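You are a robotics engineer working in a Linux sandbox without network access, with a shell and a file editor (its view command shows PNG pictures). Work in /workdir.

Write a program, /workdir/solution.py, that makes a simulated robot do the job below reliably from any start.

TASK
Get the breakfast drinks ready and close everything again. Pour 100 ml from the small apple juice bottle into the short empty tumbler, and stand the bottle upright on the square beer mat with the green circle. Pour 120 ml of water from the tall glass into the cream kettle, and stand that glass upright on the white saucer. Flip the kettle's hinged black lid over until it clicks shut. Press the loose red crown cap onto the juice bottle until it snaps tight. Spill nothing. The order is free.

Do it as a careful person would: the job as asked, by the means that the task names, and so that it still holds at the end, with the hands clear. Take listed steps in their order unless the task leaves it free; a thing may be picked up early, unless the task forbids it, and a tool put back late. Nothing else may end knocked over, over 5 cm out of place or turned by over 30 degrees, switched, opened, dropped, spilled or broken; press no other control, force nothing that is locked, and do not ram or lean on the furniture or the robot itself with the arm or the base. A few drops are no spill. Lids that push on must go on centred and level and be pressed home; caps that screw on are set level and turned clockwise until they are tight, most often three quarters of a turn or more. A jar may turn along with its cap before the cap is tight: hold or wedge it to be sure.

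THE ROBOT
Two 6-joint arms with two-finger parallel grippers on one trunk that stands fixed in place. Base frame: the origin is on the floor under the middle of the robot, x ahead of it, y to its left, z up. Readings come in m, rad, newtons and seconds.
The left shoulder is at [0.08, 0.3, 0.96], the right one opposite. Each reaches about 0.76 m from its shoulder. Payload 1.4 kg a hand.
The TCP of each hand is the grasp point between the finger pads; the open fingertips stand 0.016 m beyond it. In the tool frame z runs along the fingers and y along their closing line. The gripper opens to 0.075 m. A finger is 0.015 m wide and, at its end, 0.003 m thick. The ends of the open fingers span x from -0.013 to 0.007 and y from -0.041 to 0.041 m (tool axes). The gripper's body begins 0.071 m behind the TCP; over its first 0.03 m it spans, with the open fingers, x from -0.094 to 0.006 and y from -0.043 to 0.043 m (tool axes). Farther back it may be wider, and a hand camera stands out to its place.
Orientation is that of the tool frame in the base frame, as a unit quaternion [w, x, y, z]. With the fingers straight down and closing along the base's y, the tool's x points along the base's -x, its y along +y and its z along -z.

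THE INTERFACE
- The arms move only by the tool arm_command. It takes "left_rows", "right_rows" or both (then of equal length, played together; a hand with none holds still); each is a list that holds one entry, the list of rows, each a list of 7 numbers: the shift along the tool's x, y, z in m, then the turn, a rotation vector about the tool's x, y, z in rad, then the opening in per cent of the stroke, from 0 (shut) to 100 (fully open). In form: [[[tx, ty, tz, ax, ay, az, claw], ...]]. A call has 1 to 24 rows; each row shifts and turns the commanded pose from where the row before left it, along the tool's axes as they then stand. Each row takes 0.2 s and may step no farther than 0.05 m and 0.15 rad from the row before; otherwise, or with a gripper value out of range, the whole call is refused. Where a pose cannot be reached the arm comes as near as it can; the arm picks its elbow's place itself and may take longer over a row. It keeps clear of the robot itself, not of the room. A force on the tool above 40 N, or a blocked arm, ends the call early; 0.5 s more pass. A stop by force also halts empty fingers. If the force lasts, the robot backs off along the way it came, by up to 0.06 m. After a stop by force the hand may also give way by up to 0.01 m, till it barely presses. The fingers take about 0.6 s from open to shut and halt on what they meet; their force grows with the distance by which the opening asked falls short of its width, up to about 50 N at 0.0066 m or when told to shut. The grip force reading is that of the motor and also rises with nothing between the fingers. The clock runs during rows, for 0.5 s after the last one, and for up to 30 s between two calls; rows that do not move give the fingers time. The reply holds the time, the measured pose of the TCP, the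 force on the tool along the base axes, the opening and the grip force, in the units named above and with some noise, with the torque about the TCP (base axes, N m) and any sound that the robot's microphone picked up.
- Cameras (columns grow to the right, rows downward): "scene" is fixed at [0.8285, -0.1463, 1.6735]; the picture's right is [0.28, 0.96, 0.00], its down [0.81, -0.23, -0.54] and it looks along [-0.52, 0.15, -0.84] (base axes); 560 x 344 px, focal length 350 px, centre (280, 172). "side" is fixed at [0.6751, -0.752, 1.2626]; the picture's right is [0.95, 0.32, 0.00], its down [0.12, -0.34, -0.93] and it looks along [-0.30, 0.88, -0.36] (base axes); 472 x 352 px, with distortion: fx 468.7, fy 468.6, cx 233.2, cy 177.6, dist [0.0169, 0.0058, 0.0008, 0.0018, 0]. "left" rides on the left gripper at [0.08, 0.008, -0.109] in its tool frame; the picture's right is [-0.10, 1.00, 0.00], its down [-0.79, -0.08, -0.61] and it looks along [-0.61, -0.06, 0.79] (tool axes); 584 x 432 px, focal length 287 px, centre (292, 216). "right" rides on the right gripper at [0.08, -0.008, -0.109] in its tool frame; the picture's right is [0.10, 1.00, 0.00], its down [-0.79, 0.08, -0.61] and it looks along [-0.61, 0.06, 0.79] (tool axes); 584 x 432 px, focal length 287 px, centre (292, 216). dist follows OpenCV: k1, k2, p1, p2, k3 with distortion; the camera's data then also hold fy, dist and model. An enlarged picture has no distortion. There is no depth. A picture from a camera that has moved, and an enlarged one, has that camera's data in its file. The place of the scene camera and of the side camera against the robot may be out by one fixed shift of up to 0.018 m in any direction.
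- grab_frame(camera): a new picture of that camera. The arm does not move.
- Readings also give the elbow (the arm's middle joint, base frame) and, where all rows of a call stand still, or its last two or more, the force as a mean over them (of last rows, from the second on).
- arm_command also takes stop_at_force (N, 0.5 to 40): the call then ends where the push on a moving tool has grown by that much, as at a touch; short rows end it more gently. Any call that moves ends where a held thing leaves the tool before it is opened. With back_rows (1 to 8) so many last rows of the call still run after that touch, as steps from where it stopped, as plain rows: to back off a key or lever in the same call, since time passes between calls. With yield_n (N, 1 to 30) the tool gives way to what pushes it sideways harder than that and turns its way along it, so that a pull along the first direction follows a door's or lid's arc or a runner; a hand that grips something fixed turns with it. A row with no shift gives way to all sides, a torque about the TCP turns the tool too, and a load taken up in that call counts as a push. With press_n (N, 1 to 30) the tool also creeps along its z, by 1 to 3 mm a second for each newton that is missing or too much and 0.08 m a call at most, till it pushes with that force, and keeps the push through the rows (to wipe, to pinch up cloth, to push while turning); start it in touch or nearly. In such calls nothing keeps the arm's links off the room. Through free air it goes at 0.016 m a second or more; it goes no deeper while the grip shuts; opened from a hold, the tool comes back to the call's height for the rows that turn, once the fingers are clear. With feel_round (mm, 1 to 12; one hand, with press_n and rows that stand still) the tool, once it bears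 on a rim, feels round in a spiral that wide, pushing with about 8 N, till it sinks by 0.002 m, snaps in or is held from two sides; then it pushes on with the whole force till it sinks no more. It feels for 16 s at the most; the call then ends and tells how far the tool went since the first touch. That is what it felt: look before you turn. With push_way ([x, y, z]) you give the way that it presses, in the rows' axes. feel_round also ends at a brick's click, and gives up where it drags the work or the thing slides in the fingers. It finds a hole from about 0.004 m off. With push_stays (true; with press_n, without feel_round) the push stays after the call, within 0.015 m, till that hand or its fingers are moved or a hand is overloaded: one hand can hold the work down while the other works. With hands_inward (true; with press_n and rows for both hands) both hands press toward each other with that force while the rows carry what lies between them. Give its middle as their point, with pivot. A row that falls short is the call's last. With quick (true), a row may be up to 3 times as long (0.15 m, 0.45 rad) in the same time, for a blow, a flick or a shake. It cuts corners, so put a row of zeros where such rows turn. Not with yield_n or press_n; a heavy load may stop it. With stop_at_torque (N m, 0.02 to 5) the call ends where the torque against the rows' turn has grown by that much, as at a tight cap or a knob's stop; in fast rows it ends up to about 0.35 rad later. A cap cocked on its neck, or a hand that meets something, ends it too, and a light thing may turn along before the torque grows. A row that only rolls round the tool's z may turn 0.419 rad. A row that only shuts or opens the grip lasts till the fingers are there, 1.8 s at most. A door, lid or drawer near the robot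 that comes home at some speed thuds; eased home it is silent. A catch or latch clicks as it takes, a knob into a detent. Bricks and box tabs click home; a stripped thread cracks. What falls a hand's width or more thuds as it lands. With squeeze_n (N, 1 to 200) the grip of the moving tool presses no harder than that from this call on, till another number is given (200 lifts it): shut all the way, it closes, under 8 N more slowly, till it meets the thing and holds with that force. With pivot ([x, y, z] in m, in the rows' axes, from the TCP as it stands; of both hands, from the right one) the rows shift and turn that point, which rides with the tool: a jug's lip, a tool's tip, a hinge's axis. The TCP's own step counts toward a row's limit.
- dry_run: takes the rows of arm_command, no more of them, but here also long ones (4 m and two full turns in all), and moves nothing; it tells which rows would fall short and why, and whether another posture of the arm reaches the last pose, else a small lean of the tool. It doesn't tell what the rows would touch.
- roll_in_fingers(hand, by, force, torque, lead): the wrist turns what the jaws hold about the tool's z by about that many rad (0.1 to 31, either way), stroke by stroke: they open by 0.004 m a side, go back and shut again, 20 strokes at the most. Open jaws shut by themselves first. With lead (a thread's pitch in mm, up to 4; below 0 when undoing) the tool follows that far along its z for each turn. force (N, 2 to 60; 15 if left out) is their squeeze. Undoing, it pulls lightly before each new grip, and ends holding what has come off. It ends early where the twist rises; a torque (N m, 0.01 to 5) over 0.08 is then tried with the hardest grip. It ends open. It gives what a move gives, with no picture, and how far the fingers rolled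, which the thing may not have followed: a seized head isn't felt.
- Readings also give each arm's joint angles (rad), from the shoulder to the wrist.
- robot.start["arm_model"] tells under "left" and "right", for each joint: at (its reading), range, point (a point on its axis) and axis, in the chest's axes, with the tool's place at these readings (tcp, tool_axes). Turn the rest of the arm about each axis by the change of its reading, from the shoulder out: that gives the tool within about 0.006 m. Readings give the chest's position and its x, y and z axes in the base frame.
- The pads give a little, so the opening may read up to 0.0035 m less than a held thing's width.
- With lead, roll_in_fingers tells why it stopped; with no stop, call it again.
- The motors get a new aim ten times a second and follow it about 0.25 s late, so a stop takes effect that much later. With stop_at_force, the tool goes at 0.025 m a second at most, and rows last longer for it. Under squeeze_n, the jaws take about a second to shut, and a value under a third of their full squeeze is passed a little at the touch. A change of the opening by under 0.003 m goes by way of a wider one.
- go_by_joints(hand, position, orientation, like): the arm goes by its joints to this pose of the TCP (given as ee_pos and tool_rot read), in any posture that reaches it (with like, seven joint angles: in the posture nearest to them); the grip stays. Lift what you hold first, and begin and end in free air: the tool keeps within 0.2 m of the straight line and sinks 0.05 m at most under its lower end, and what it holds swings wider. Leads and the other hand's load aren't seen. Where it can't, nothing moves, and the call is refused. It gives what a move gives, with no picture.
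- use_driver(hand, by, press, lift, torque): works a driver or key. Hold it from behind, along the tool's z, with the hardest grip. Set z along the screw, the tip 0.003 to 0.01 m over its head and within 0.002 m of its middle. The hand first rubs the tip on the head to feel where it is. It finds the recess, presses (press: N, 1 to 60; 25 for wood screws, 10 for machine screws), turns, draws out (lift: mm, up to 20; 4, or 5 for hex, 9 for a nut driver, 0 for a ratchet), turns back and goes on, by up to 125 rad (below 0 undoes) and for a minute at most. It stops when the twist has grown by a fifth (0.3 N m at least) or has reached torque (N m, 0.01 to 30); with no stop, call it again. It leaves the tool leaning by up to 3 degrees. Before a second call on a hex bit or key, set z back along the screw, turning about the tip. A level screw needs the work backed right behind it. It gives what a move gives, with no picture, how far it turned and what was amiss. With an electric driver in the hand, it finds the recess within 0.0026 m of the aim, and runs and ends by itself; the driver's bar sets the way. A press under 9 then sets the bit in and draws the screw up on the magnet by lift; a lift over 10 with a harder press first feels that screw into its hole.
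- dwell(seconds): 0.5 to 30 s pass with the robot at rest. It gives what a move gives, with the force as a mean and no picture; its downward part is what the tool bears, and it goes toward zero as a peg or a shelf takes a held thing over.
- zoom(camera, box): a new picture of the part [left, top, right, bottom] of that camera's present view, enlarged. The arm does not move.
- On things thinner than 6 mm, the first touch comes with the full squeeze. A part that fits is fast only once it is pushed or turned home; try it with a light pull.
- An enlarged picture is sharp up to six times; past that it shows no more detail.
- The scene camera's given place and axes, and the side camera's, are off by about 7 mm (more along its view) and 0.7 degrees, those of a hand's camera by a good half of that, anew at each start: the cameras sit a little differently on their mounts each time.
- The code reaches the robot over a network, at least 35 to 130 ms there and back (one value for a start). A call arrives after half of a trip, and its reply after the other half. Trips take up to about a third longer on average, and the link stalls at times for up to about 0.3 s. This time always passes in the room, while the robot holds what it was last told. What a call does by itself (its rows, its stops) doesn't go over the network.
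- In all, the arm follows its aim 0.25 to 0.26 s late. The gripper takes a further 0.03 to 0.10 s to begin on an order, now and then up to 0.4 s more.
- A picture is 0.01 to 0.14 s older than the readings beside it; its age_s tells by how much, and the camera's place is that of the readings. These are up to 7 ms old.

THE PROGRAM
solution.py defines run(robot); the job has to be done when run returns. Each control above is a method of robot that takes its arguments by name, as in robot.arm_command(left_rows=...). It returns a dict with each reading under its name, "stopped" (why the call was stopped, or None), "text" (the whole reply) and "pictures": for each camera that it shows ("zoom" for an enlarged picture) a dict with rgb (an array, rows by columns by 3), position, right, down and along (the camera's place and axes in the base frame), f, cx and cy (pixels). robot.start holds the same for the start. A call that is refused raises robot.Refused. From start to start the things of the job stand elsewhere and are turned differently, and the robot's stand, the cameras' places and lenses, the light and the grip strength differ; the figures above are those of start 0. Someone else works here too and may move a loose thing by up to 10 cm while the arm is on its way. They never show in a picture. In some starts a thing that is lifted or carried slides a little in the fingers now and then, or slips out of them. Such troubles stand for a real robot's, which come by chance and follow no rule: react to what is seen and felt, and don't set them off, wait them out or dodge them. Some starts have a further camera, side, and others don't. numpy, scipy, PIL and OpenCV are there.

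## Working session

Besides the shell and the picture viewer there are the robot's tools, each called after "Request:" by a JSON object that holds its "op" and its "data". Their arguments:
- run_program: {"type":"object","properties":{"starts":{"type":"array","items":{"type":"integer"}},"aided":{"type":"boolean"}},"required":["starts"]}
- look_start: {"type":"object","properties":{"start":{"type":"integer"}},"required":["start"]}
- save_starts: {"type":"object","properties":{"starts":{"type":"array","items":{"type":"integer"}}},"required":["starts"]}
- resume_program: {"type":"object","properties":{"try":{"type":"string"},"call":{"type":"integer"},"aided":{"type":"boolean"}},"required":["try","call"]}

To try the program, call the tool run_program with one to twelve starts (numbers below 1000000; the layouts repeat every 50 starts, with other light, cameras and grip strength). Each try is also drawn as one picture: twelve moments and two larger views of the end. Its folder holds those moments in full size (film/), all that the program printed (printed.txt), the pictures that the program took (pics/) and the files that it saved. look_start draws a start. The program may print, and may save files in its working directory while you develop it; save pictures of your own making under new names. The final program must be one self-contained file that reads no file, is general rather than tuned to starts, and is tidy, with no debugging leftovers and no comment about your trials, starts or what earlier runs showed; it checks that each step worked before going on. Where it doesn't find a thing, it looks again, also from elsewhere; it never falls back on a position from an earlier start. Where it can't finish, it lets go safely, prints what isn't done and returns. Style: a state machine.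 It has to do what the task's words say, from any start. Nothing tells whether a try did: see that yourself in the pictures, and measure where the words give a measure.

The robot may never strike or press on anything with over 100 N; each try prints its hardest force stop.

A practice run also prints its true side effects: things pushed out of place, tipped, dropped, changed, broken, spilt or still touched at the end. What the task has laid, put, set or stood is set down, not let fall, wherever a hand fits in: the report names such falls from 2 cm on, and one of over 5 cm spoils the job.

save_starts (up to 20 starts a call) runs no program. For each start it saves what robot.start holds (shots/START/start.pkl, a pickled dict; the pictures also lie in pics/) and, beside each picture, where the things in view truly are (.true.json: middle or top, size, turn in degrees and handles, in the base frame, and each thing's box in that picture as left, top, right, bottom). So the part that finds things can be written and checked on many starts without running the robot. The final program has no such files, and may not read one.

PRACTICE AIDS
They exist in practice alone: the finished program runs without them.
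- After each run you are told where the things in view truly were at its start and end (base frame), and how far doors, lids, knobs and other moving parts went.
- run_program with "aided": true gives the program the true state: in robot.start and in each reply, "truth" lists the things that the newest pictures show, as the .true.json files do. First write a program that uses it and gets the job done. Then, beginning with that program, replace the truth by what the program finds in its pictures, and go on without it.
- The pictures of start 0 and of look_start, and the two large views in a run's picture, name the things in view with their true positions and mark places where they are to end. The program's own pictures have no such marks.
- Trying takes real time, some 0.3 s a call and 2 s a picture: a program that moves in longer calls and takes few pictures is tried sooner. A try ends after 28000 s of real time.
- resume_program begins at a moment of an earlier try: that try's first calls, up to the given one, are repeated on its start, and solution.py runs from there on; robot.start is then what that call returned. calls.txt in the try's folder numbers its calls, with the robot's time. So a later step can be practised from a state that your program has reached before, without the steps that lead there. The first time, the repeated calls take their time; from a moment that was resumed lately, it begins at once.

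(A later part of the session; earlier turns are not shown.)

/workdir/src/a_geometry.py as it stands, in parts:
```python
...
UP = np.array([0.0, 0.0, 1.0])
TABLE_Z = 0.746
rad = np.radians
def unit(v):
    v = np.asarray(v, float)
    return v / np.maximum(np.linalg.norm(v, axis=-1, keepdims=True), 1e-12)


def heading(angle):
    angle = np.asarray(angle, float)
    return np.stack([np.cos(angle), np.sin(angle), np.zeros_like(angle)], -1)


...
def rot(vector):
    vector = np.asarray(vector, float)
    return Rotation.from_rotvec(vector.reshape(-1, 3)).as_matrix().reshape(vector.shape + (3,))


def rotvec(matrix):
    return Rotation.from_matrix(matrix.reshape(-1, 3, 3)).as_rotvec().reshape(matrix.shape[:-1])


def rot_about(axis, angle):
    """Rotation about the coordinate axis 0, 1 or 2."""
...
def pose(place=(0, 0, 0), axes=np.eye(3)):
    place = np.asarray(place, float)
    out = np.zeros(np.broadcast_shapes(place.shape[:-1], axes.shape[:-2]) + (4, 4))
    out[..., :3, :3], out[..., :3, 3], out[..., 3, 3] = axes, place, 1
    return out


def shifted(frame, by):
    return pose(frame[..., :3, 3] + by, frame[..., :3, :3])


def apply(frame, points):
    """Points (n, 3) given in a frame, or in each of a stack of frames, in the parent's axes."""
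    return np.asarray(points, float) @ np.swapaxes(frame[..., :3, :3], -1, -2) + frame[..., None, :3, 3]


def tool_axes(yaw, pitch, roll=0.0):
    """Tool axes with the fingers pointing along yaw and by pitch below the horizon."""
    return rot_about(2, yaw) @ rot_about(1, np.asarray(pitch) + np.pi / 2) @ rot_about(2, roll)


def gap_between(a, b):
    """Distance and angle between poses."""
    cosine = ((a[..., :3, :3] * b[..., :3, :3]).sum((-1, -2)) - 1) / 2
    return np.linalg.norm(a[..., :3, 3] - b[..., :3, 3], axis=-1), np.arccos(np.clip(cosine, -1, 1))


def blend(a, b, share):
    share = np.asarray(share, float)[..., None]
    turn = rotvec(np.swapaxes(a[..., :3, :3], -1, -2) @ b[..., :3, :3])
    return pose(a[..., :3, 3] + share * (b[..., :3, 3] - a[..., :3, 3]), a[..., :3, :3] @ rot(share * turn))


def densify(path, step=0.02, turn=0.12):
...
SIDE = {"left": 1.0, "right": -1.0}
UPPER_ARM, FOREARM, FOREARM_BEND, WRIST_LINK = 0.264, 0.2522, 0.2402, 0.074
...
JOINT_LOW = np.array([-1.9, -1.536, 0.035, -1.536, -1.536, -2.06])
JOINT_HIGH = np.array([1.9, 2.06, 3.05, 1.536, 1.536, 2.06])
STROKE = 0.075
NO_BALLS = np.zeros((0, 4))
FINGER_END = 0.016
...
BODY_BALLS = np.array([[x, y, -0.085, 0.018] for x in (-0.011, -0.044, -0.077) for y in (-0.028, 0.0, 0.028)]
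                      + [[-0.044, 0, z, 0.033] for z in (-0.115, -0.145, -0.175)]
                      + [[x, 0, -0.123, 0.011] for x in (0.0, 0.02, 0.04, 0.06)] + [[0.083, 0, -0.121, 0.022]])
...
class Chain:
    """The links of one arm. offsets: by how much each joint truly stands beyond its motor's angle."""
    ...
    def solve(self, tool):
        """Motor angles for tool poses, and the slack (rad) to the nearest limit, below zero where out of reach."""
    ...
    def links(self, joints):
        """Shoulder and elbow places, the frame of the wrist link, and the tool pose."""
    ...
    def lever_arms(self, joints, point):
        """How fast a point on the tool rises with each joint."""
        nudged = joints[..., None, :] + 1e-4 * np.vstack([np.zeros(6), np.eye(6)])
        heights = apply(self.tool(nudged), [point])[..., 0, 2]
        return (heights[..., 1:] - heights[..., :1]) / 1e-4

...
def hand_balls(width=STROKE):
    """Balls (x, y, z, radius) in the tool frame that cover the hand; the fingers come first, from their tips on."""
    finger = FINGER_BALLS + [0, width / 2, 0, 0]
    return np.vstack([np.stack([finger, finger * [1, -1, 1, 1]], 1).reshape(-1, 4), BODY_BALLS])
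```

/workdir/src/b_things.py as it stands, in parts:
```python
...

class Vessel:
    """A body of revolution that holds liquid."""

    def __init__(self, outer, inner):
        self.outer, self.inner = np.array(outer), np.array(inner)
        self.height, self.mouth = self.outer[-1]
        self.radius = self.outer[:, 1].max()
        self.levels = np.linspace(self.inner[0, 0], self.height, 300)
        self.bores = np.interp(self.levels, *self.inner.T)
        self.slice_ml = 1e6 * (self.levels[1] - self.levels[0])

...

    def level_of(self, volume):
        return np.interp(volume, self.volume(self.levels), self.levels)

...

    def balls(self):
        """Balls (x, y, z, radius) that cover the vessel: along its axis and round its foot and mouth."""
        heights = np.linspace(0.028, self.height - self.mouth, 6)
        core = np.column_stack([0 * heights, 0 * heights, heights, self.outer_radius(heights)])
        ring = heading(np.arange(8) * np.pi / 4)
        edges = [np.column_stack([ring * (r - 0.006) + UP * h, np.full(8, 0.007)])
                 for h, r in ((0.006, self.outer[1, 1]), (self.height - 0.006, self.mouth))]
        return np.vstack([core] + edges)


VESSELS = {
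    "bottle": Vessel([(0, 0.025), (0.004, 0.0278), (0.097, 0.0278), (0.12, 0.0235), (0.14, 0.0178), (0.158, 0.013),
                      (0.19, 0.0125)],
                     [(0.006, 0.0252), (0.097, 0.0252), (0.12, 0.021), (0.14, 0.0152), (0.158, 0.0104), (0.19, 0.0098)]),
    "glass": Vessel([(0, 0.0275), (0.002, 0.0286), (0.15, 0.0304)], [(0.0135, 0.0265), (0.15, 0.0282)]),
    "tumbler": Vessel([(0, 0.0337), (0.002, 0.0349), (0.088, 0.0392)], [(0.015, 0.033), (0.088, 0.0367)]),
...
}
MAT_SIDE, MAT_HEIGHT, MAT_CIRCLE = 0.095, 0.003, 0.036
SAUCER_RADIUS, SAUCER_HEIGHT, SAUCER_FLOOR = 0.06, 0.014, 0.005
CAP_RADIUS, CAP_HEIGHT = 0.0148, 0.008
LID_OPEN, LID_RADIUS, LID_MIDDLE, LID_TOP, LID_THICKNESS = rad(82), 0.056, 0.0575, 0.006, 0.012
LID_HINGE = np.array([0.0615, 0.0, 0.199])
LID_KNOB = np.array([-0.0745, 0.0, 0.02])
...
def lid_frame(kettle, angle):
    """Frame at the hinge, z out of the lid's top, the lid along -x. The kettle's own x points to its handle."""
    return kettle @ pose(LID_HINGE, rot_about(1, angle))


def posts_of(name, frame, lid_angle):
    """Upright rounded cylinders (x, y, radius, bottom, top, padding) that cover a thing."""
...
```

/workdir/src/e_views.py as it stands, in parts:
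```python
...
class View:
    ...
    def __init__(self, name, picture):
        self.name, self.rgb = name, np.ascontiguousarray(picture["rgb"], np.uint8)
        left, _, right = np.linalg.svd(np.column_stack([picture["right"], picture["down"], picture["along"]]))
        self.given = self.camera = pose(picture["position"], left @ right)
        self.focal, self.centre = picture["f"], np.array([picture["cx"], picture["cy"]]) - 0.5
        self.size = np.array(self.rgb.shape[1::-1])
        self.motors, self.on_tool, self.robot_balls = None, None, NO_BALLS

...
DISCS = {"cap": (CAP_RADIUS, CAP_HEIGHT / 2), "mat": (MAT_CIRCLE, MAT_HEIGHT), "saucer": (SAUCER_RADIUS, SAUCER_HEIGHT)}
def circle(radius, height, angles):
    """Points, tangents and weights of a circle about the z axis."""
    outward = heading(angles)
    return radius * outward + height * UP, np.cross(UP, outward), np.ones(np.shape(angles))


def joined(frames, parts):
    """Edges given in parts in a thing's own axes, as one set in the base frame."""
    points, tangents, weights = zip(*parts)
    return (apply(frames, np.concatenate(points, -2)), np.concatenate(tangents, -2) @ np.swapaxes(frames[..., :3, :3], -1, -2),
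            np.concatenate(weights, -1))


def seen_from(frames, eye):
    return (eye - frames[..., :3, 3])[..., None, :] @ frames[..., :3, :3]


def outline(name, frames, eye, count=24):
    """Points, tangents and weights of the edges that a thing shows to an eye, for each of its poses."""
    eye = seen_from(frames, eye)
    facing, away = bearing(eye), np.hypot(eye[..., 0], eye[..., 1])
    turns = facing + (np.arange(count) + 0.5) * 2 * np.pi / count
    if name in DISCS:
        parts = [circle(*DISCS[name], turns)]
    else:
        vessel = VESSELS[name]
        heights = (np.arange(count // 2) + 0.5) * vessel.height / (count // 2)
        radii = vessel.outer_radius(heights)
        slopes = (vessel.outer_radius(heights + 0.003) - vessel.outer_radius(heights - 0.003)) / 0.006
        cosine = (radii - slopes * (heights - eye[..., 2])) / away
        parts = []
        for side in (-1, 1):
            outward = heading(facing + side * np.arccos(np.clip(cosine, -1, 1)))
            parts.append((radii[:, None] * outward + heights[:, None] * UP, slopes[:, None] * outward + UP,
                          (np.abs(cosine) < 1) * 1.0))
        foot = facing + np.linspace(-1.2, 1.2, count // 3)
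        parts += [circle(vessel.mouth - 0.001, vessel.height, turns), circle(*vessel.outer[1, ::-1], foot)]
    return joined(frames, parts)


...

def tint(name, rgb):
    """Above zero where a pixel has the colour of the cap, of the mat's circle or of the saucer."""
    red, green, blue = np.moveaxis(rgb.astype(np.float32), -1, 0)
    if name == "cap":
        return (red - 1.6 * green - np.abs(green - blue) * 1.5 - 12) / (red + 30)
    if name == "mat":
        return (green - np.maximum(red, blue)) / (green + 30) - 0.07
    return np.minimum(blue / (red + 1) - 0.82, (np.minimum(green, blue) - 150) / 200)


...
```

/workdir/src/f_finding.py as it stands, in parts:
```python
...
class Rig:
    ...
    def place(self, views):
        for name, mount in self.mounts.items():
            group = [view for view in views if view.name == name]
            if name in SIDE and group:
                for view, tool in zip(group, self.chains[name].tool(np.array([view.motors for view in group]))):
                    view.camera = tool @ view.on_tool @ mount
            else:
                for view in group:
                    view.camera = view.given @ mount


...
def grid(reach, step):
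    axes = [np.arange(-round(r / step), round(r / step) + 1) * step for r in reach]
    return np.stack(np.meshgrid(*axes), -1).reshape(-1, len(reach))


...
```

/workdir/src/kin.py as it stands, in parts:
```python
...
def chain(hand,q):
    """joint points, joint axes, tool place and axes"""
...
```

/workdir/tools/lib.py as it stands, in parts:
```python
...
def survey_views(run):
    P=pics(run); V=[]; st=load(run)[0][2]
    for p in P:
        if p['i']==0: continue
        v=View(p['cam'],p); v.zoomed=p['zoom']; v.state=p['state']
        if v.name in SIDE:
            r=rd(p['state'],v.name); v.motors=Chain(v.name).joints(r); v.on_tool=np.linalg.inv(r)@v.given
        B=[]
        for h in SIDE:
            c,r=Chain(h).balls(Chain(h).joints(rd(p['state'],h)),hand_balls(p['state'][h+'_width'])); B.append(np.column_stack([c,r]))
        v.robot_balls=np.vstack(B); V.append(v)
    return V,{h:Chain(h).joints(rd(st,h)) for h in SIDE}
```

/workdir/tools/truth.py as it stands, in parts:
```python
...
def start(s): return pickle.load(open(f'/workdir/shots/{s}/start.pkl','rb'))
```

View /workdir/view/a.png

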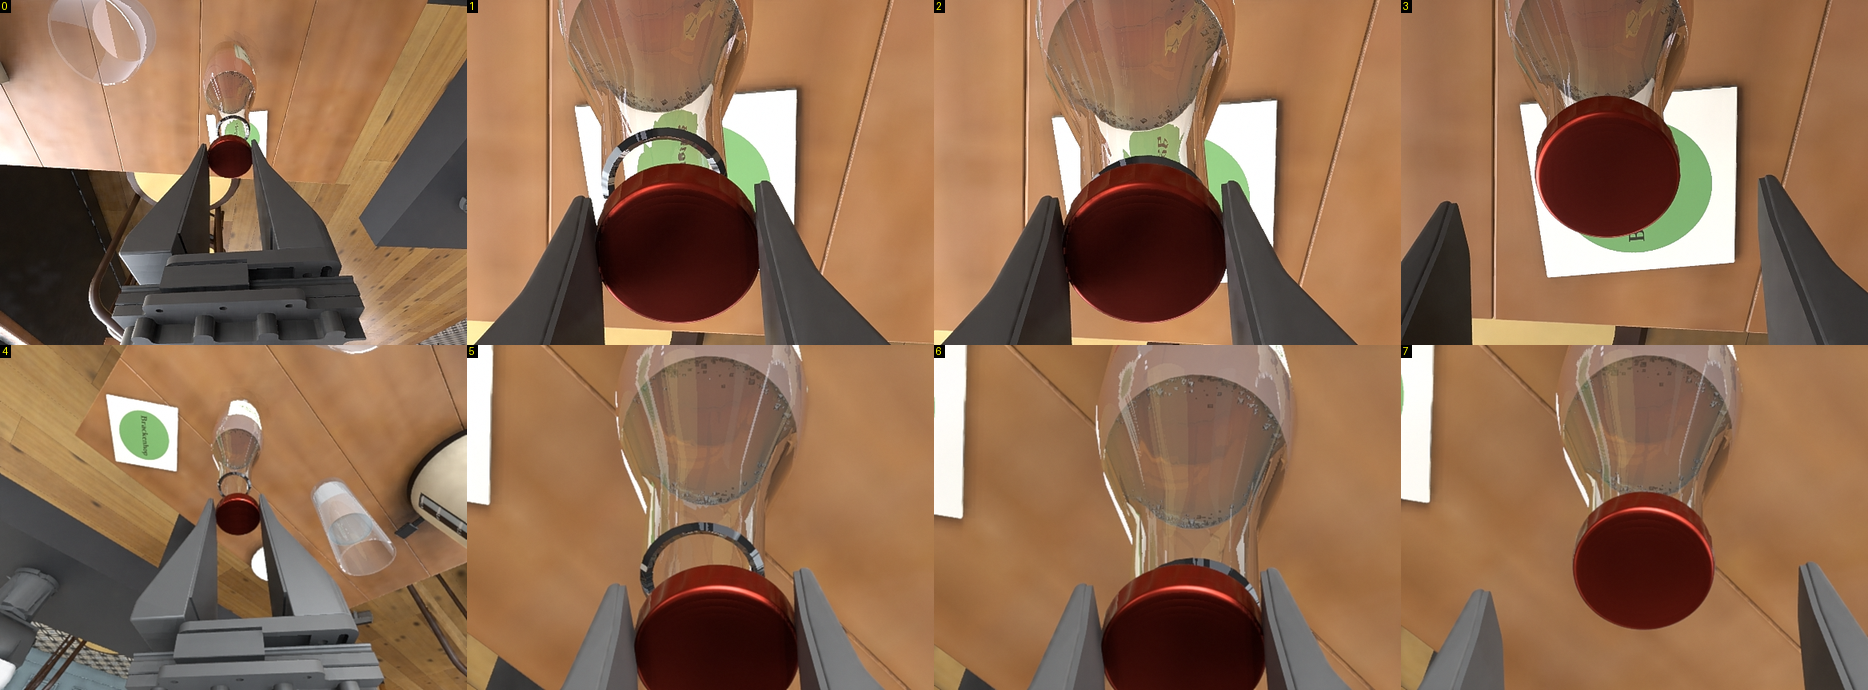

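```bash
cd /workdir; cat > src/c_planning.py <<'E'


# ---------------------------------------------------------------------------------------------------------------
# Planning: every choice of a pose or a path is the one with the most room to things, robot and joint limits.
# ---------------------------------------------------------------------------------------------------------------

AMPLE = 0.035
GRIP_DEPTH = 0.005
APPROACH = 0.085
HOVER = 0.06
DROOP = 0.045
CLUTTER_HEIGHT = 0.15
ROBOT_POSTS = [[-0.05, 0, 0.035, 0, 2, 0], [0.06, 0.3, 0.05, 0, 0.99, 0], [0.06, -0.3, 0.05, 0, 0.99, 0]]
GRIPS = {"bottle": [(15, 0.084), (21, 0.082), (27, 0.084), (32, 0.088)],
         "glass": [(20, 0.08), (27, 0.08), (10, 0.11), (15, 0.095), (25, 0.095), (35, 0.1), (45, 0.11)]}
CAP_GRIP = pose([-0.003, 0, FINGER_END - 0.0015], rot_about(1, np.pi))
CAP_OPENING = 0.05


def balls_in_hand(name, grip):
    """The balls of a vessel in the tool frame; grip is the vessel's pose in that frame."""
    balls = VESSELS[name].balls()
    return np.column_stack([apply(grip, balls[:, :3]), balls[:, 3]])


def post_distance(centres, radii, posts):
    posts = np.asarray(posts, np.float32)
    centres = centres.astype(np.float32)[..., None, :]
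    out = np.hypot(centres[..., 0] - posts[:, 0], centres[..., 1] - posts[:, 1]) - posts[:, 2]
    over = np.maximum(posts[:, 3] - centres[..., 2], centres[..., 2] - posts[:, 4])
    distance = np.hypot(np.maximum(out, 0), np.maximum(over, 0)) + np.minimum(np.maximum(out, over), 0) - posts[:, 5]
    return (distance.min(-1) - radii).min(-1)


class Space:
    """What one arm has to keep clear of. The table beyond x = far counts as cluttered."""

    def __init__(self, chain, posts, far):
        self.chain, self.posts, self.far = chain, ROBOT_POSTS + posts, far

    def room(self, tools, balls, load=NO_BALLS, resting=False, reaching_down=0):
        """Least distance for each tool pose. A resting load and the first few balls may touch the table."""
        joints, slack = self.chain.solve(tools.reshape(-1, 4, 4))
        room = np.minimum(slack * 0.2, 0.1)
        on_tool = np.vstack([balls, load])
        reachable = np.flatnonzero(slack > 0)
        for part in np.array_split(reachable, len(reachable) // 300 + 1):
            centres, radii = self.chain.balls(joints[part], on_tool)
            x, y, z = np.moveaxis(centres, -1, 0)
            floor = z - TABLE_Z
            floor[:, :reaching_down] = 1
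            if resting:
                floor[:, len(balls):len(on_tool)] = 1
            crossbar = np.hypot(np.maximum(x - 0.15, 0), np.maximum(z - 0.865, 0))
            clutter = np.maximum(np.minimum(self.far - x, 0.65 - np.abs(y)), z - TABLE_Z - CLUTTER_HEIGHT)
            fixed = (np.minimum.reduce([floor + 0.008, crossbar, clutter + 0.01]) - radii).min(-1)
            shoulder, elbow, _, _ = self.chain.links(joints[part])
            along = unit(elbow - shoulder)[:, None]
            offset = centres[:, :len(on_tool)] - shoulder[:, None]
            offset -= along * np.clip((offset * along).sum(-1, keepdims=True), 0, UPPER_ARM)
            own = (np.linalg.norm(offset, axis=-1) - on_tool[:, 3]).min(-1) - 0.045
            room[part] = np.minimum.reduce([room[part], fixed, own, post_distance(centres, radii, self.posts)])
        return room.reshape(tools.shape[:-2])

    def route(self, start, goal, balls, load=NO_BALLS):
        """The poses of a short, free path, or None. With a load the tool goes straight and turns about the vertical."""
        rng, level = np.random.default_rng(0), len(load) > 0
        ends = self.room(np.array([start, goal]), balls, load)

        def poses_of(corners):
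            if level:
                return densify(corners, 0.015, 0.1)
            joints = self.chain.joints(np.array(corners))
            counts = (np.abs(np.diff(joints, axis=0)) @ [30, 30, 25, 15, 12, 8]).astype(int) + 2
            return self.chain.tool(np.vstack([np.linspace(a, b, n) for a, b, n in zip(joints, joints[1:], counts)]))

        def shortfall(poses):
            wanted = np.full(len(poses), 0.03)
            for end, room in zip((start, goal), ends):
                distance, angle = gap_between(poses, end)
                wanted = np.minimum(wanted, room - 0.003 + 0.15 * (distance + 0.1 * angle))
            if np.abs(np.diff(self.chain.joints(poses), axis=0)).max(initial=0) > 0.6:
                return 1.0
            return (wanted - self.room(poses, balls, load)).max()

        def raised(frame, height):
            return shifted(frame, UP * max(0, height - frame[2, 3]))

        heights = max(start[2, 3], goal[2, 3]) + np.array([0, 0.04, 0.08, 0.13, 0.19])
        paths = [[start, goal]] + [[start, raised(start, h), raised(goal, h), goal] for h in heights]
        middles = blend(start, goal, rng.uniform(0.1, 0.9, 800))
        turns = rng.normal(0, 0.45, (800, 3)) * (UP if level else 1)
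        middles = pose(middles[:, :3, 3] + rng.normal([-0.03, 0, 0.06], [0.1, 0.1, 0.07], (800, 3)),
                       rot(turns) @ middles[:, :3, :3])
        for middle in middles[self.room(middles, balls, load) > 0.03][:90]:
            first, last = (raised(end, min(middle[2, 3], end[2, 3] + rng.uniform(-0.1, 0.25))) for end in (start, goal))
            paths.append([start, first, middle, last, goal])
        paths.sort(key=lambda path: np.dot([1, 0.1], np.sum(gap_between(np.array(path[:-1]), np.array(path[1:])), 1)))
        best, least = None, 0.018
        for poses in (poses_of(path) for path in paths if self.chain.solve(np.array(path[1:-1] or [goal]))[1].min() > 0):
            lack = shortfall(poses)
            if lack <= 0:
                return poses
            if lack < least:
                best, least = poses, lack
        return best


def search(merit_of, low, high, count):
    """The best parameters between two bounds, by sampling and narrowing in; also their merit."""
    rng = np.random.default_rng(0)
    low, high = np.array(low, float), np.array(high, float)
    samples = rng.uniform(low, high, (count, len(low)))
    for spread in (0.08, 0.04, 0.02):
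        best = samples[np.argsort(-merit_of(samples))[:12]]
        samples = np.vstack([best, np.repeat(best, 20, 0) + rng.normal(0, spread, (240, len(low))) * (high - low)])
        samples = np.clip(samples, low, high)
    merits = merit_of(samples)
    return samples[merits.argmax()], merits.max()


def side_grip(pitch, height):
    """A vessel's pose in the tool frame when it is gripped from the side at this height."""
    axes = tool_axes(0, pitch)
    return np.linalg.inv(pose(UP * height + GRIP_DEPTH * axes[:, 2], axes))


def standing_tools(place, grip, yaws):
    """Tool poses that hold a thing upright at a place."""
    return pose(place, rot_about(2, yaws)) @ np.linalg.inv(grip)


def plan_stand(space, name, place, grip):
    """The best tool pose at a standing vessel, the shift to where the open hand is clear of it, and the merit."""
    vessel = VESSELS[name]
    yaws, slopes = (grid.ravel() for grid in np.meshgrid(rad(np.arange(-130, 131, 5.0)), [0.3, 0.8, 1.6, 4.0]))
    tools = standing_tools(place, grip, yaws)
    over_top = place[2] + vessel.height + 0.045 - tools[:, 2, 3]
    aways = (UP * slopes[:, None] - heading(yaws)) * np.minimum(APPROACH, over_top / slopes)[:, None]
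    outward = shifted(tools[:, None], np.linspace(0, 1, 5)[:, None] * aways[:, None])
    upward = shifted(tools[:, None], np.array([0, HOVER / 2, HOVER])[:, None] * UP)
    room = np.minimum.reduce([
        space.room(outward, hand_balls()).min(1),
        space.room(upward, hand_balls(2 * vessel.radius), balls_in_hand(name, grip), resting=True).min(1),
        post_distance(apply(outward, BODY_BALLS[:, :3]), BODY_BALLS[:, 3], posts_of(name, pose(place), None)).min(1) + 0.012])
    merit = np.minimum(room, AMPLE) - 0.003 * np.abs(space.chain.joints(tools)[:, 4]) - 0.001 * np.abs(slopes - 0.8)
    best = merit.argmax()
    return tools[best], aways[best], merit[best]


def plan_cap(space, place, grip=CAP_GRIP):
    """The best tool pose that holds the cap level at a place; also its merit."""
    tools = standing_tools(place, grip, rad(np.arange(-180, 180, 5.0)))
    room = space.room(shifted(tools[:, None], np.array([0, 0.025, 0.05])[:, None] * UP), hand_balls(CAP_OPENING), reaching_down=6)
    merit = np.minimum(room.min(1), AMPLE) - 0.003 * np.abs(space.chain.joints(tools)[:, 5])
    return tools[merit.argmax()], merit.max()


class Pour:
    """Poses of a vessel that tilts toward a receiver, with its lip over the receiver once it is ready to flow.

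    way: the direction of the tilt; turn: the hand's yaw from it; gap: the lip's height over the rim; short, aside:
    the lip's place from the middle of the opening; unwind: how far the hand yaws back as the vessel comes upright.
    """

    LOWERING = rad(12)

    def __init__(self, drink, choice):
        self.drink, self.vessel, self.receiver = drink, VESSELS[drink.vessel], VESSELS[drink.receiver]
        self.way, self.turn, self.gap, self.short, self.aside, self.unwind = np.moveaxis(choice, -1, 0)

    def vessel_pose(self, receiver_place, tilt):
        toward, across, ready = heading(self.way), heading(self.way + np.pi / 2), self.drink.ready_tilt

        def axes_at(angle, spin):
            return rot(across * np.asarray(angle)[..., None]) @ rot_about(2, self.way + self.turn + spin)

        flowing = np.maximum(tilt, ready)
        lip = self.vessel.mouth * heading(-self.turn) + self.vessel.height * UP
        over = self.receiver.height + self.gap + 0.03 * np.maximum(1 / np.tan(flowing), 0)
        aim = receiver_place - self.short[..., None] * toward + self.aside[..., None] * across + over[..., None] * UP
        foot = aim - (axes_at(flowing, 0) @ lip[..., None])[..., 0]
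        lift = np.asarray(np.interp(tilt, [0, ready - self.LOWERING, ready], [0.05, 0.025, 0]))
        return pose(foot + lift[..., None] * UP, axes_at(tilt, self.unwind * np.clip(1 - tilt / ready, 0, 1)))


def plan_pour(space, drink, place, grip):
    """The best way to pour from a held vessel into the receiver at a place; also its merit."""
    ready, most = drink.ready_tilt, drink.most_tilt
    tilts = np.array([0, ready - Pour.LOWERING, 0, ready / 3, 2 * ready / 3, ready, (ready + most) / 2, most])
    drooping = np.arange(len(tilts)) < 2
    balls, load = hand_balls(2 * VESSELS[drink.vessel].radius), balls_in_hand(drink.vessel, grip)
    leeway = VESSELS[drink.receiver].bores[-1] / 5

    def merit_of(choices):
        tools = Pour(drink, choices[:, None]).vessel_pose(place, tilts) @ np.linalg.inv(grip)
        joints, slack = space.chain.solve(tools[:, 2:])
        good = (slack.min(1) > 0) & (np.abs(np.diff(joints, axis=1)).max((1, 2)) < 1.2)
        room = np.full(len(choices), -0.2)
        room[good] = (space.room(shifted(tools[good], -DROOP * drooping[:, None] * UP), balls, load) + 0.02 * drooping).min(1)
        _, turn, gap, short, aside, unwind = choices.T
        return (np.minimum(room + 0.005, AMPLE) - 0.12 * (gap - 0.02) - 0.15 * np.hypot(short - drink.throw, aside)
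                - 0.01 * np.cos(turn) ** 2 - 0.003 * np.abs(joints[:, -1, 4]) - 0.003 * np.abs(unwind))

    choice, merit = search(merit_of, [-np.pi, rad(-130), 0.015, drink.throw - leeway / 2, -leeway, -0.8],
                           [np.pi, rad(130), 0.18, drink.throw + leeway / 2, leeway, 0.8], 4000)
    return Pour(drink, choice), merit


def plan_transfer(table, drink):
    """The merit, the hand and the side grip that serve best to take, pour and set down a vessel."""
    name, options = drink.vessel, []
    for hand in SIDE:
        free, at_stand = table.space(hand, [name]), table.space(hand, [name, drink.stand])
        for pitch, height in GRIPS[name]:
            grip = side_grip(rad(pitch), height)
            ends = [plan_stand(free, name, table.place(name), grip)[2], plan_stand(at_stand, name, table.seat(drink.stand), grip)[2]]
            options.append((ends, hand, grip, free))
    best = (-np.inf, None, None)
    for ends, hand, grip, free in sorted(options, key=lambda option: -min(option[0]))[:7]:
        if 0.8 * min(ends) + 0.2 * AMPLE > best[0] + 0.002:
            merits = ends + [plan_pour(free, drink, table.place(drink.receiver), grip)[1]]
            best = max(best, (0.8 * min(merits) + 0.2 * np.mean(merits), hand, grip), key=lambda option: option[0])
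    return best


def lid_stroke(kettle, choice, angles):
    """Tool poses whose shut fingertips lie on the lid's top at these angles.

    choice: the touched spot (from the hinge, to the side), the tool's yaw and pitch at first and at last, its roll.
    """
    reach, aside, yaw, pitch, last_yaw, last_pitch, roll = np.moveaxis(choice, -1, 0)
    done = np.clip(1 - angles / LID_OPEN, 0, 1)
    axes = tool_axes(yaw + done * (last_yaw - yaw), pitch + done * (last_pitch - pitch), roll)
    lid, spot = lid_frame(kettle, angles), np.stack([-reach, aside, 0 * reach + LID_TOP + 0.004], -1)
    return lid @ pose(spot, np.swapaxes(lid[..., :3, :3], -1, -2) @ axes) @ pose([0.003, 0, 0.004 - FINGER_END])


def plan_lid(space, kettle):
    """The best stroke that folds the lid shut, in a space without the lid; also its merit."""
    angles = np.r_[LID_BEHIND, np.linspace(LID_OPEN, 0, 5)]
    to_lid = np.linalg.inv(lid_frame(kettle, np.minimum(angles, LID_OPEN)))
    balls = hand_balls(0)[4:]
    lid = [[-LID_MIDDLE, 0, LID_RADIUS, LID_TOP - LID_THICKNESS, LID_TOP, 0], [*LID_KNOB[:2], 0.013, 0, 0.028, 0]]

    def merit_of(choices):
        tools = lid_stroke(kettle, choices[:, None], angles)
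        joints, slack = space.chain.solve(tools)
        good = (slack.min(1) > 0) & (np.abs(np.diff(joints, axis=1)).max((1, 2)) < 0.7)
        room = np.full(len(choices), -0.2)
        from_lid = post_distance(apply(to_lid @ tools[good], balls[:, :3]), balls[:, 3], lid)
        room[good] = np.minimum(space.room(tools[good], balls) + 0.01, from_lid + 0.012).min(1)
        reach, aside, yaw, pitch, last_yaw, last_pitch, roll = choices.T
        on_lid = np.minimum(LID_RADIUS - np.hypot(reach - LID_MIDDLE, aside), np.hypot(reach + LID_KNOB[0], aside) - 0.008)
        return (np.minimum(room, AMPLE) + 2 * np.minimum(on_lid - 0.018, 0) + 0.2 * reach + 0.006 * np.sin(last_pitch)
                - 0.004 * (np.abs(last_yaw - yaw) + np.abs(last_pitch - pitch)) - 0.001 * np.abs(roll))

    return search(merit_of, [0.055, -0.036, -1.9, -0.1, -1.9, 0.3, -1.9], [0.095, 0.036, 1.9, 1.5, 1.9, 1.5, 1.9], 5000)


def plan_lookout(space, camera, balls, points, blockers, former):
    """A tool pose from which the hand's camera sees the points well and otherwise than from the former places."""
    middle = points.mean(0)

    def cameras_of(choices):
        way, rise, distance, roll = choices.T
        axes = tool_axes(way, rise, roll)
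        return pose(middle - distance[:, None] * axes[..., 2], axes @ rot_about(0, -0.35))

    def merit_of(choices):
        cameras = cameras_of(choices)
        room = space.room(cameras @ np.linalg.inv(camera), balls)
        eyes = cameras[room > 0, :3, 3]
        rays, to_balls = points - eyes[:, None], blockers[:, :3] - eyes[:, None]
        ahead = unit(rays) @ np.swapaxes(to_balls, 1, 2)
        crossed = (to_balls ** 2).sum(-1)[:, None] - ahead ** 2 < blockers[:, 3] ** 2
        hidden = np.ones(len(choices))
        hidden[room > 0] = (crossed & (ahead > 0) & (ahead < np.linalg.norm(rays, axis=-1)[..., None])).any(-1).mean(-1)
        way, rise, distance, roll = choices.T
        glare = np.clip(np.cos(way) * np.cos(rise) - 0.35, 0, 1)
        repeated = sum(np.exp(-np.linalg.norm(cameras[:, :3, 3] - place, axis=-1) / 0.15) for place in former)
        return 60 * np.minimum(room - AMPLE, 0) - 2 * hidden - glare - repeated - 0.7 * np.abs(rise - 0.8) - 0.5 * distance

    choice, merit = search(merit_of, [-np.pi, 0.45, 0.25, -np.pi], [np.pi, 1.35, 0.75, np.pi], 8000)
    return cameras_of(choice[None])[0] @ np.linalg.inv(camera), merit
E
cat > src/d_arm.py <<'E'


# ---------------------------------------------------------------------------------------------------------------
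# Driving an arm. Its joints are springs with friction, so each command leads the goal by the sag that the load will
# cause and by the drag of each joint that has to move.
# ---------------------------------------------------------------------------------------------------------------

SAG = 1 / np.array([80.0, 80.0, 80.0, 10.0, 10.0, 10.0])
FLEX = np.array([0.001, 0.001, 0.001, 0.006, 0.012, 0.012])
DRAG = rad([0.17, 0.5, 0.27, 0.2, 0.27, 0.24])
ROW_TIME, ROW_STEP, ROW_TURN, MOST_ROWS = 0.2, 0.048, 0.145, 24
PARKED = {"left": rad([48, -27, 110, 70, -4, 7]), "right": rad([-48, -27, 110, 70, 4, -7])}


class Trouble(Exception):
    """A step cannot go on as planned."""


class Arm:
    """goal and tool: where the tool should be and where it truly is; aim and reading: the same as the robot has them."""

    def __init__(self, robot, hand):
        self.robot, self.hand = robot, hand
        self.chain = self.nominal = Chain(hand)
        self.opening, self.trim, self.sense = STROKE, np.zeros(6), np.zeros(6)
        self.held, self.grip, self.way_out = None, None, None
        self.weight, self.load_point, self.heard = 0.0, np.zeros(3), ""
        self.take(robot.start)
        self.goal = self.aim = self.reading

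    def take(self, reply):
        w, x, y, z = reply[self.hand + "_tool_rot"]
        self.reading = pose(reply[self.hand + "_ee_pos"], Rotation.from_quat([x, y, z, w]).as_matrix())
        self.motors, self.width = self.nominal.joints(self.reading), reply[self.hand + "_width"]
        self.posture = list(reply[self.hand + "_joint angles"])
        self.heard += " ".join(line for line in reply["text"].splitlines() if "heard" in line)
        if self.held and self.width < 0.7 * GRIP_WIDTHS[self.held]:
            name, self.held = self.held, None
            self.relax()
            raise Trouble(f"the {name} slipped out of the fingers")

    @property
    def joints(self):
        return self.motors - self.weight * FLEX * self.chain.lever_arms(self.motors, self.load_point)

    @property
    def tool(self):
        return self.chain.tool(self.joints)

    @property
    def parked(self):
        return np.abs(self.chain.joints(self.goal) - PARKED[self.hand]).max() < 0.01

    def use(self, chain):
        self.goal, self.chain = chain.tool(self.chain.joints(self.goal)), chain

    def balls(self):
        return hand_balls(max(self.width, self.opening))

    def load(self):
        return balls_in_hand(self.held, self.grip) if self.held in VESSELS else NO_BALLS

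    def body(self, load):
        """Balls in the base frame that cover the arm as it stands."""
        return np.column_stack(self.chain.balls(self.joints, np.vstack([hand_balls(self.width), load])))

    def aims_for(self, goals, weights):
        joints = self.chain.joints(goals)
        lead = self.trim + np.reshape(weights, (-1, 1)) * self.chain.lever_arms(joints, self.load_point) * (SAG + FLEX)
        for row, move in zip(lead, np.diff(joints, axis=0, prepend=self.chain.joints(self.goal)[None])):
            self.sense = np.clip(self.sense + move / 0.0005, -1, 1)
            row += DRAG * self.sense
        self.goal, self.weight = goals[-1], weights[-1]
        return self.nominal.tool(np.clip(joints + lead, JOINT_LOW, JOINT_HIGH))

    def send(self, aims):
        """Rows to these aims. The robot may take the sag under a load for a block; then it is given its aim again."""
        aims = densify(np.concatenate([[self.aim], aims]), ROW_STEP, ROW_TURN)
        for first in range(1, len(aims), MOST_ROWS):
            part = aims[first - 1:first + MOST_ROWS]
            steps = np.linalg.inv(part[:-1]) @ part[1:]
            claw = np.full(len(steps), 100 * self.opening / STROKE)
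            rows = np.column_stack([steps[:, :3, 3], rotvec(steps[:, :3, :3]), claw])
            reply = self.robot.arm_command(**{self.hand + "_rows": [rows.tolist()]})
            self.aim = part[-1]
            self.take(reply)
            if reply["stopped"] and self.weight > 0 and "blocked" in reply["stopped"] and f"row {len(rows)} " in reply["stopped"]:
                self.go_to(self.aim)
            elif reply["stopped"]:
                self.goal, self.aim = self.tool, self.reading
                self.hop(self.goal)
                raise Trouble(reply["stopped"])

    def go_to(self, aim):
        x, y, z, w = Rotation.from_matrix(aim[:3, :3]).as_quat().tolist()
        reply = self.robot.go_by_joints(hand=self.hand, position=aim[:3, 3].tolist(), orientation=[w, x, y, z], like=self.posture)
        self.aim = aim
        self.take(reply)

    def hop(self, goal):
        """A short move that gives the robot its aim outright, where rows only tell how the aim changes."""
        aims = self.aims_for(goal[None], [self.weight])
        try:
            self.go_to(aims[0])
        except self.robot.Refused:
            self.send(aims)

    def relax(self):
        """Stays where it is, with no load."""
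        self.weight, self.trim = 0.0, np.zeros(6)
        self.hop(self.tool)

    def follow(self, path, speed=0.2, spin=0.6, weight=None):
        """Goes smoothly from the present goal through the poses, while the load changes to the given weight."""
        path = np.concatenate([[self.goal], path])
        first, last = self.weight, self.weight if weight is None else weight
        distance, angle = gap_between(path[:-1], path[1:])
        marks = np.r_[0, np.cumsum(np.maximum(distance / speed, angle / spin) / ROW_TIME + 1e-6)]
        marks *= max(1, abs(last - first) / marks[-1])
        calls = int(np.ceil(marks[-1] / 21))
        length = marks[-1] / calls
        count = int(np.ceil(length)) + (2 if length > 1.5 else 0)
        ease = np.minimum(1, np.minimum(np.arange(1, count + 1), np.arange(count, 0, -1)) / 3)
        for call in range(calls):
            done = length * (call + np.cumsum(ease) / ease.sum())
            at = np.interp(done, marks, np.arange(len(path)))
            index = np.minimum(at.astype(int), len(path) - 2)
            self.send(self.aims_for(blend(path[index], path[index + 1], at - index), first + (last - first) * done / marks[-1]))

    def swing_to(self, joints):
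        self.follow(self.chain.tool(np.linspace(self.chain.joints(self.goal), joints, 20)[1:]), spin=0.68)

    def rebase(self):
        """Takes the present pose as the goal; the trim takes up what friction does not explain."""
        lag = self.trim + DRAG * self.sense + self.chain.joints(self.goal) - self.joints
        self.trim = np.clip(self.trim, lag - DRAG, lag + DRAG)
        self.sense, self.goal = (lag - self.trim) / DRAG, self.tool

    def settle(self, within=0.002, tries=3):
        goal = self.goal
        for _ in range(tries):
            distance, angle = gap_between(goal, self.tool)
            if distance < within and angle < 0.01:
                break
            self.rebase()
            self.hop(goal)

    def rest(self, seconds=0.5):
        self.take(self.robot.dwell(seconds=seconds))

    def open_to(self, opening):
        self.opening = opening
        self.send([self.aim] * 4)
E
python3 - <<'E'
p='/workdir/src/b_things.py'; s=open(p).read()
old=s[s.index("    def level_of("):s.index("    def balls(self):")]
new='''    def poured(self, volume, tilts, seconds):
        """The millilitres that have run over the lip, as over a weir, after each of these tilts has lasted so long."""
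        heads, mouth, out = np.linspace(0, 0.05, 26), self.bores[-1], [0.0]
        flows = 1e6 * WEIR * segment(mouth, mouth - heads) * np.sqrt(9.81 * heads)
        for tilt in tilts:
            cuts = mouth - (self.height - self.levels) / np.tan(tilt) - heads[:, None] / np.sin(tilt)
            head = np.interp(volume - out[-1], segment(self.bores, cuts).sum(1) * self.slice_ml, heads)
            out.append(out[-1] + seconds * np.interp(np.sqrt(head), np.sqrt(heads), flows ** 0.25) ** 4)
        return np.array(out[1:])

'''
s=s.replace(old,new)
s=s.replace('''class Vessel:''','''WEIR = 0.59


def segment(radius, cut):
    """The area of a circle beyond a line at this distance from its middle."""
    cut = np.clip(cut / radius, -1, 1)
    return radius ** 2 * (np.arccos(cut) - cut * np.sqrt(1 - cut ** 2))


class Vessel:''')
s=s.replace('''MAT_SIDE, MAT_HEIGHT, MAT_CIRCLE = 0.095, 0.003, 0.036
SAUCER_RADIUS, SAUCER_HEIGHT, SAUCER_FLOOR = 0.06, 0.014, 0.005
''','''GRIP_WIDTHS = {"bottle": 0.0554, "glass": 0.059, "cap": 0.0285}
EMPTY_WEIGHTS = {"bottle": 2.35, "glass": 2.8}
SEAT_HEIGHTS = {"mat": 0.002, "saucer": 0.006}
MAT_HEIGHT, MAT_CIRCLE = 0.003, 0.036
SAUCER_RADIUS, SAUCER_HEIGHT = 0.06, 0.014
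''')
s=s.replace("LID_HINGE =","LID_BEHIND = rad(112)\nLID_HINGE =")
s=s.replace("self.levels = np.linspace(self.inner[0, 0], self.height, 300)","self.levels = np.linspace(self.inner[0, 0], self.height, 150)")
open(p,'w').write(s)

p='/workdir/src/e_views.py'; s=open(p).read()
s=s.replace('''    if name in DISCS:
        parts = [circle(*DISCS[name], turns)]''','''    if name == "cap":
        parts = [circle(CAP_RADIUS, (np.cos(turns - facing) < 0)[..., None] * (CAP_HEIGHT - 0.001), turns)]
    elif name in DISCS:
        parts = [circle(*DISCS[name], turns)]''')
s=s.replace("        self.motors, self.on_tool, self.robot_balls = None, None, NO_BALLS","        self.joints, self.on_tool, self.robot_balls = None, None, NO_BALLS")
s=s.replace('''def tint(name, rgb):''','''def mouth_ring(frames, eye):
    bottle, turns = VESSELS["bottle"], np.arange(48) * np.pi / 24 + 0 * seen_from(frames, eye)[..., 0]
    return joined(frames, [circle(radius, bottle.height, turns) for radius in (bottle.mouth, bottle.bores[-1])])


def tint(name, rgb):''')
open(p,'w').write(s)
E
sed -i 's/view.motors/view.joints/g' src/f_finding.py; sed -i 's/v.motors=/v.joints=/' tools/lib.py; sed -n '/^def grid/,$p' src/f_finding.py | head -5
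```

```text
def grid(reach, step):
    axes = [np.arange(-round(r / step), round(r / step) + 1) * step for r in reach]
    return np.stack(np.meshgrid(*axes), -1).reshape(-1, len(reach))
```

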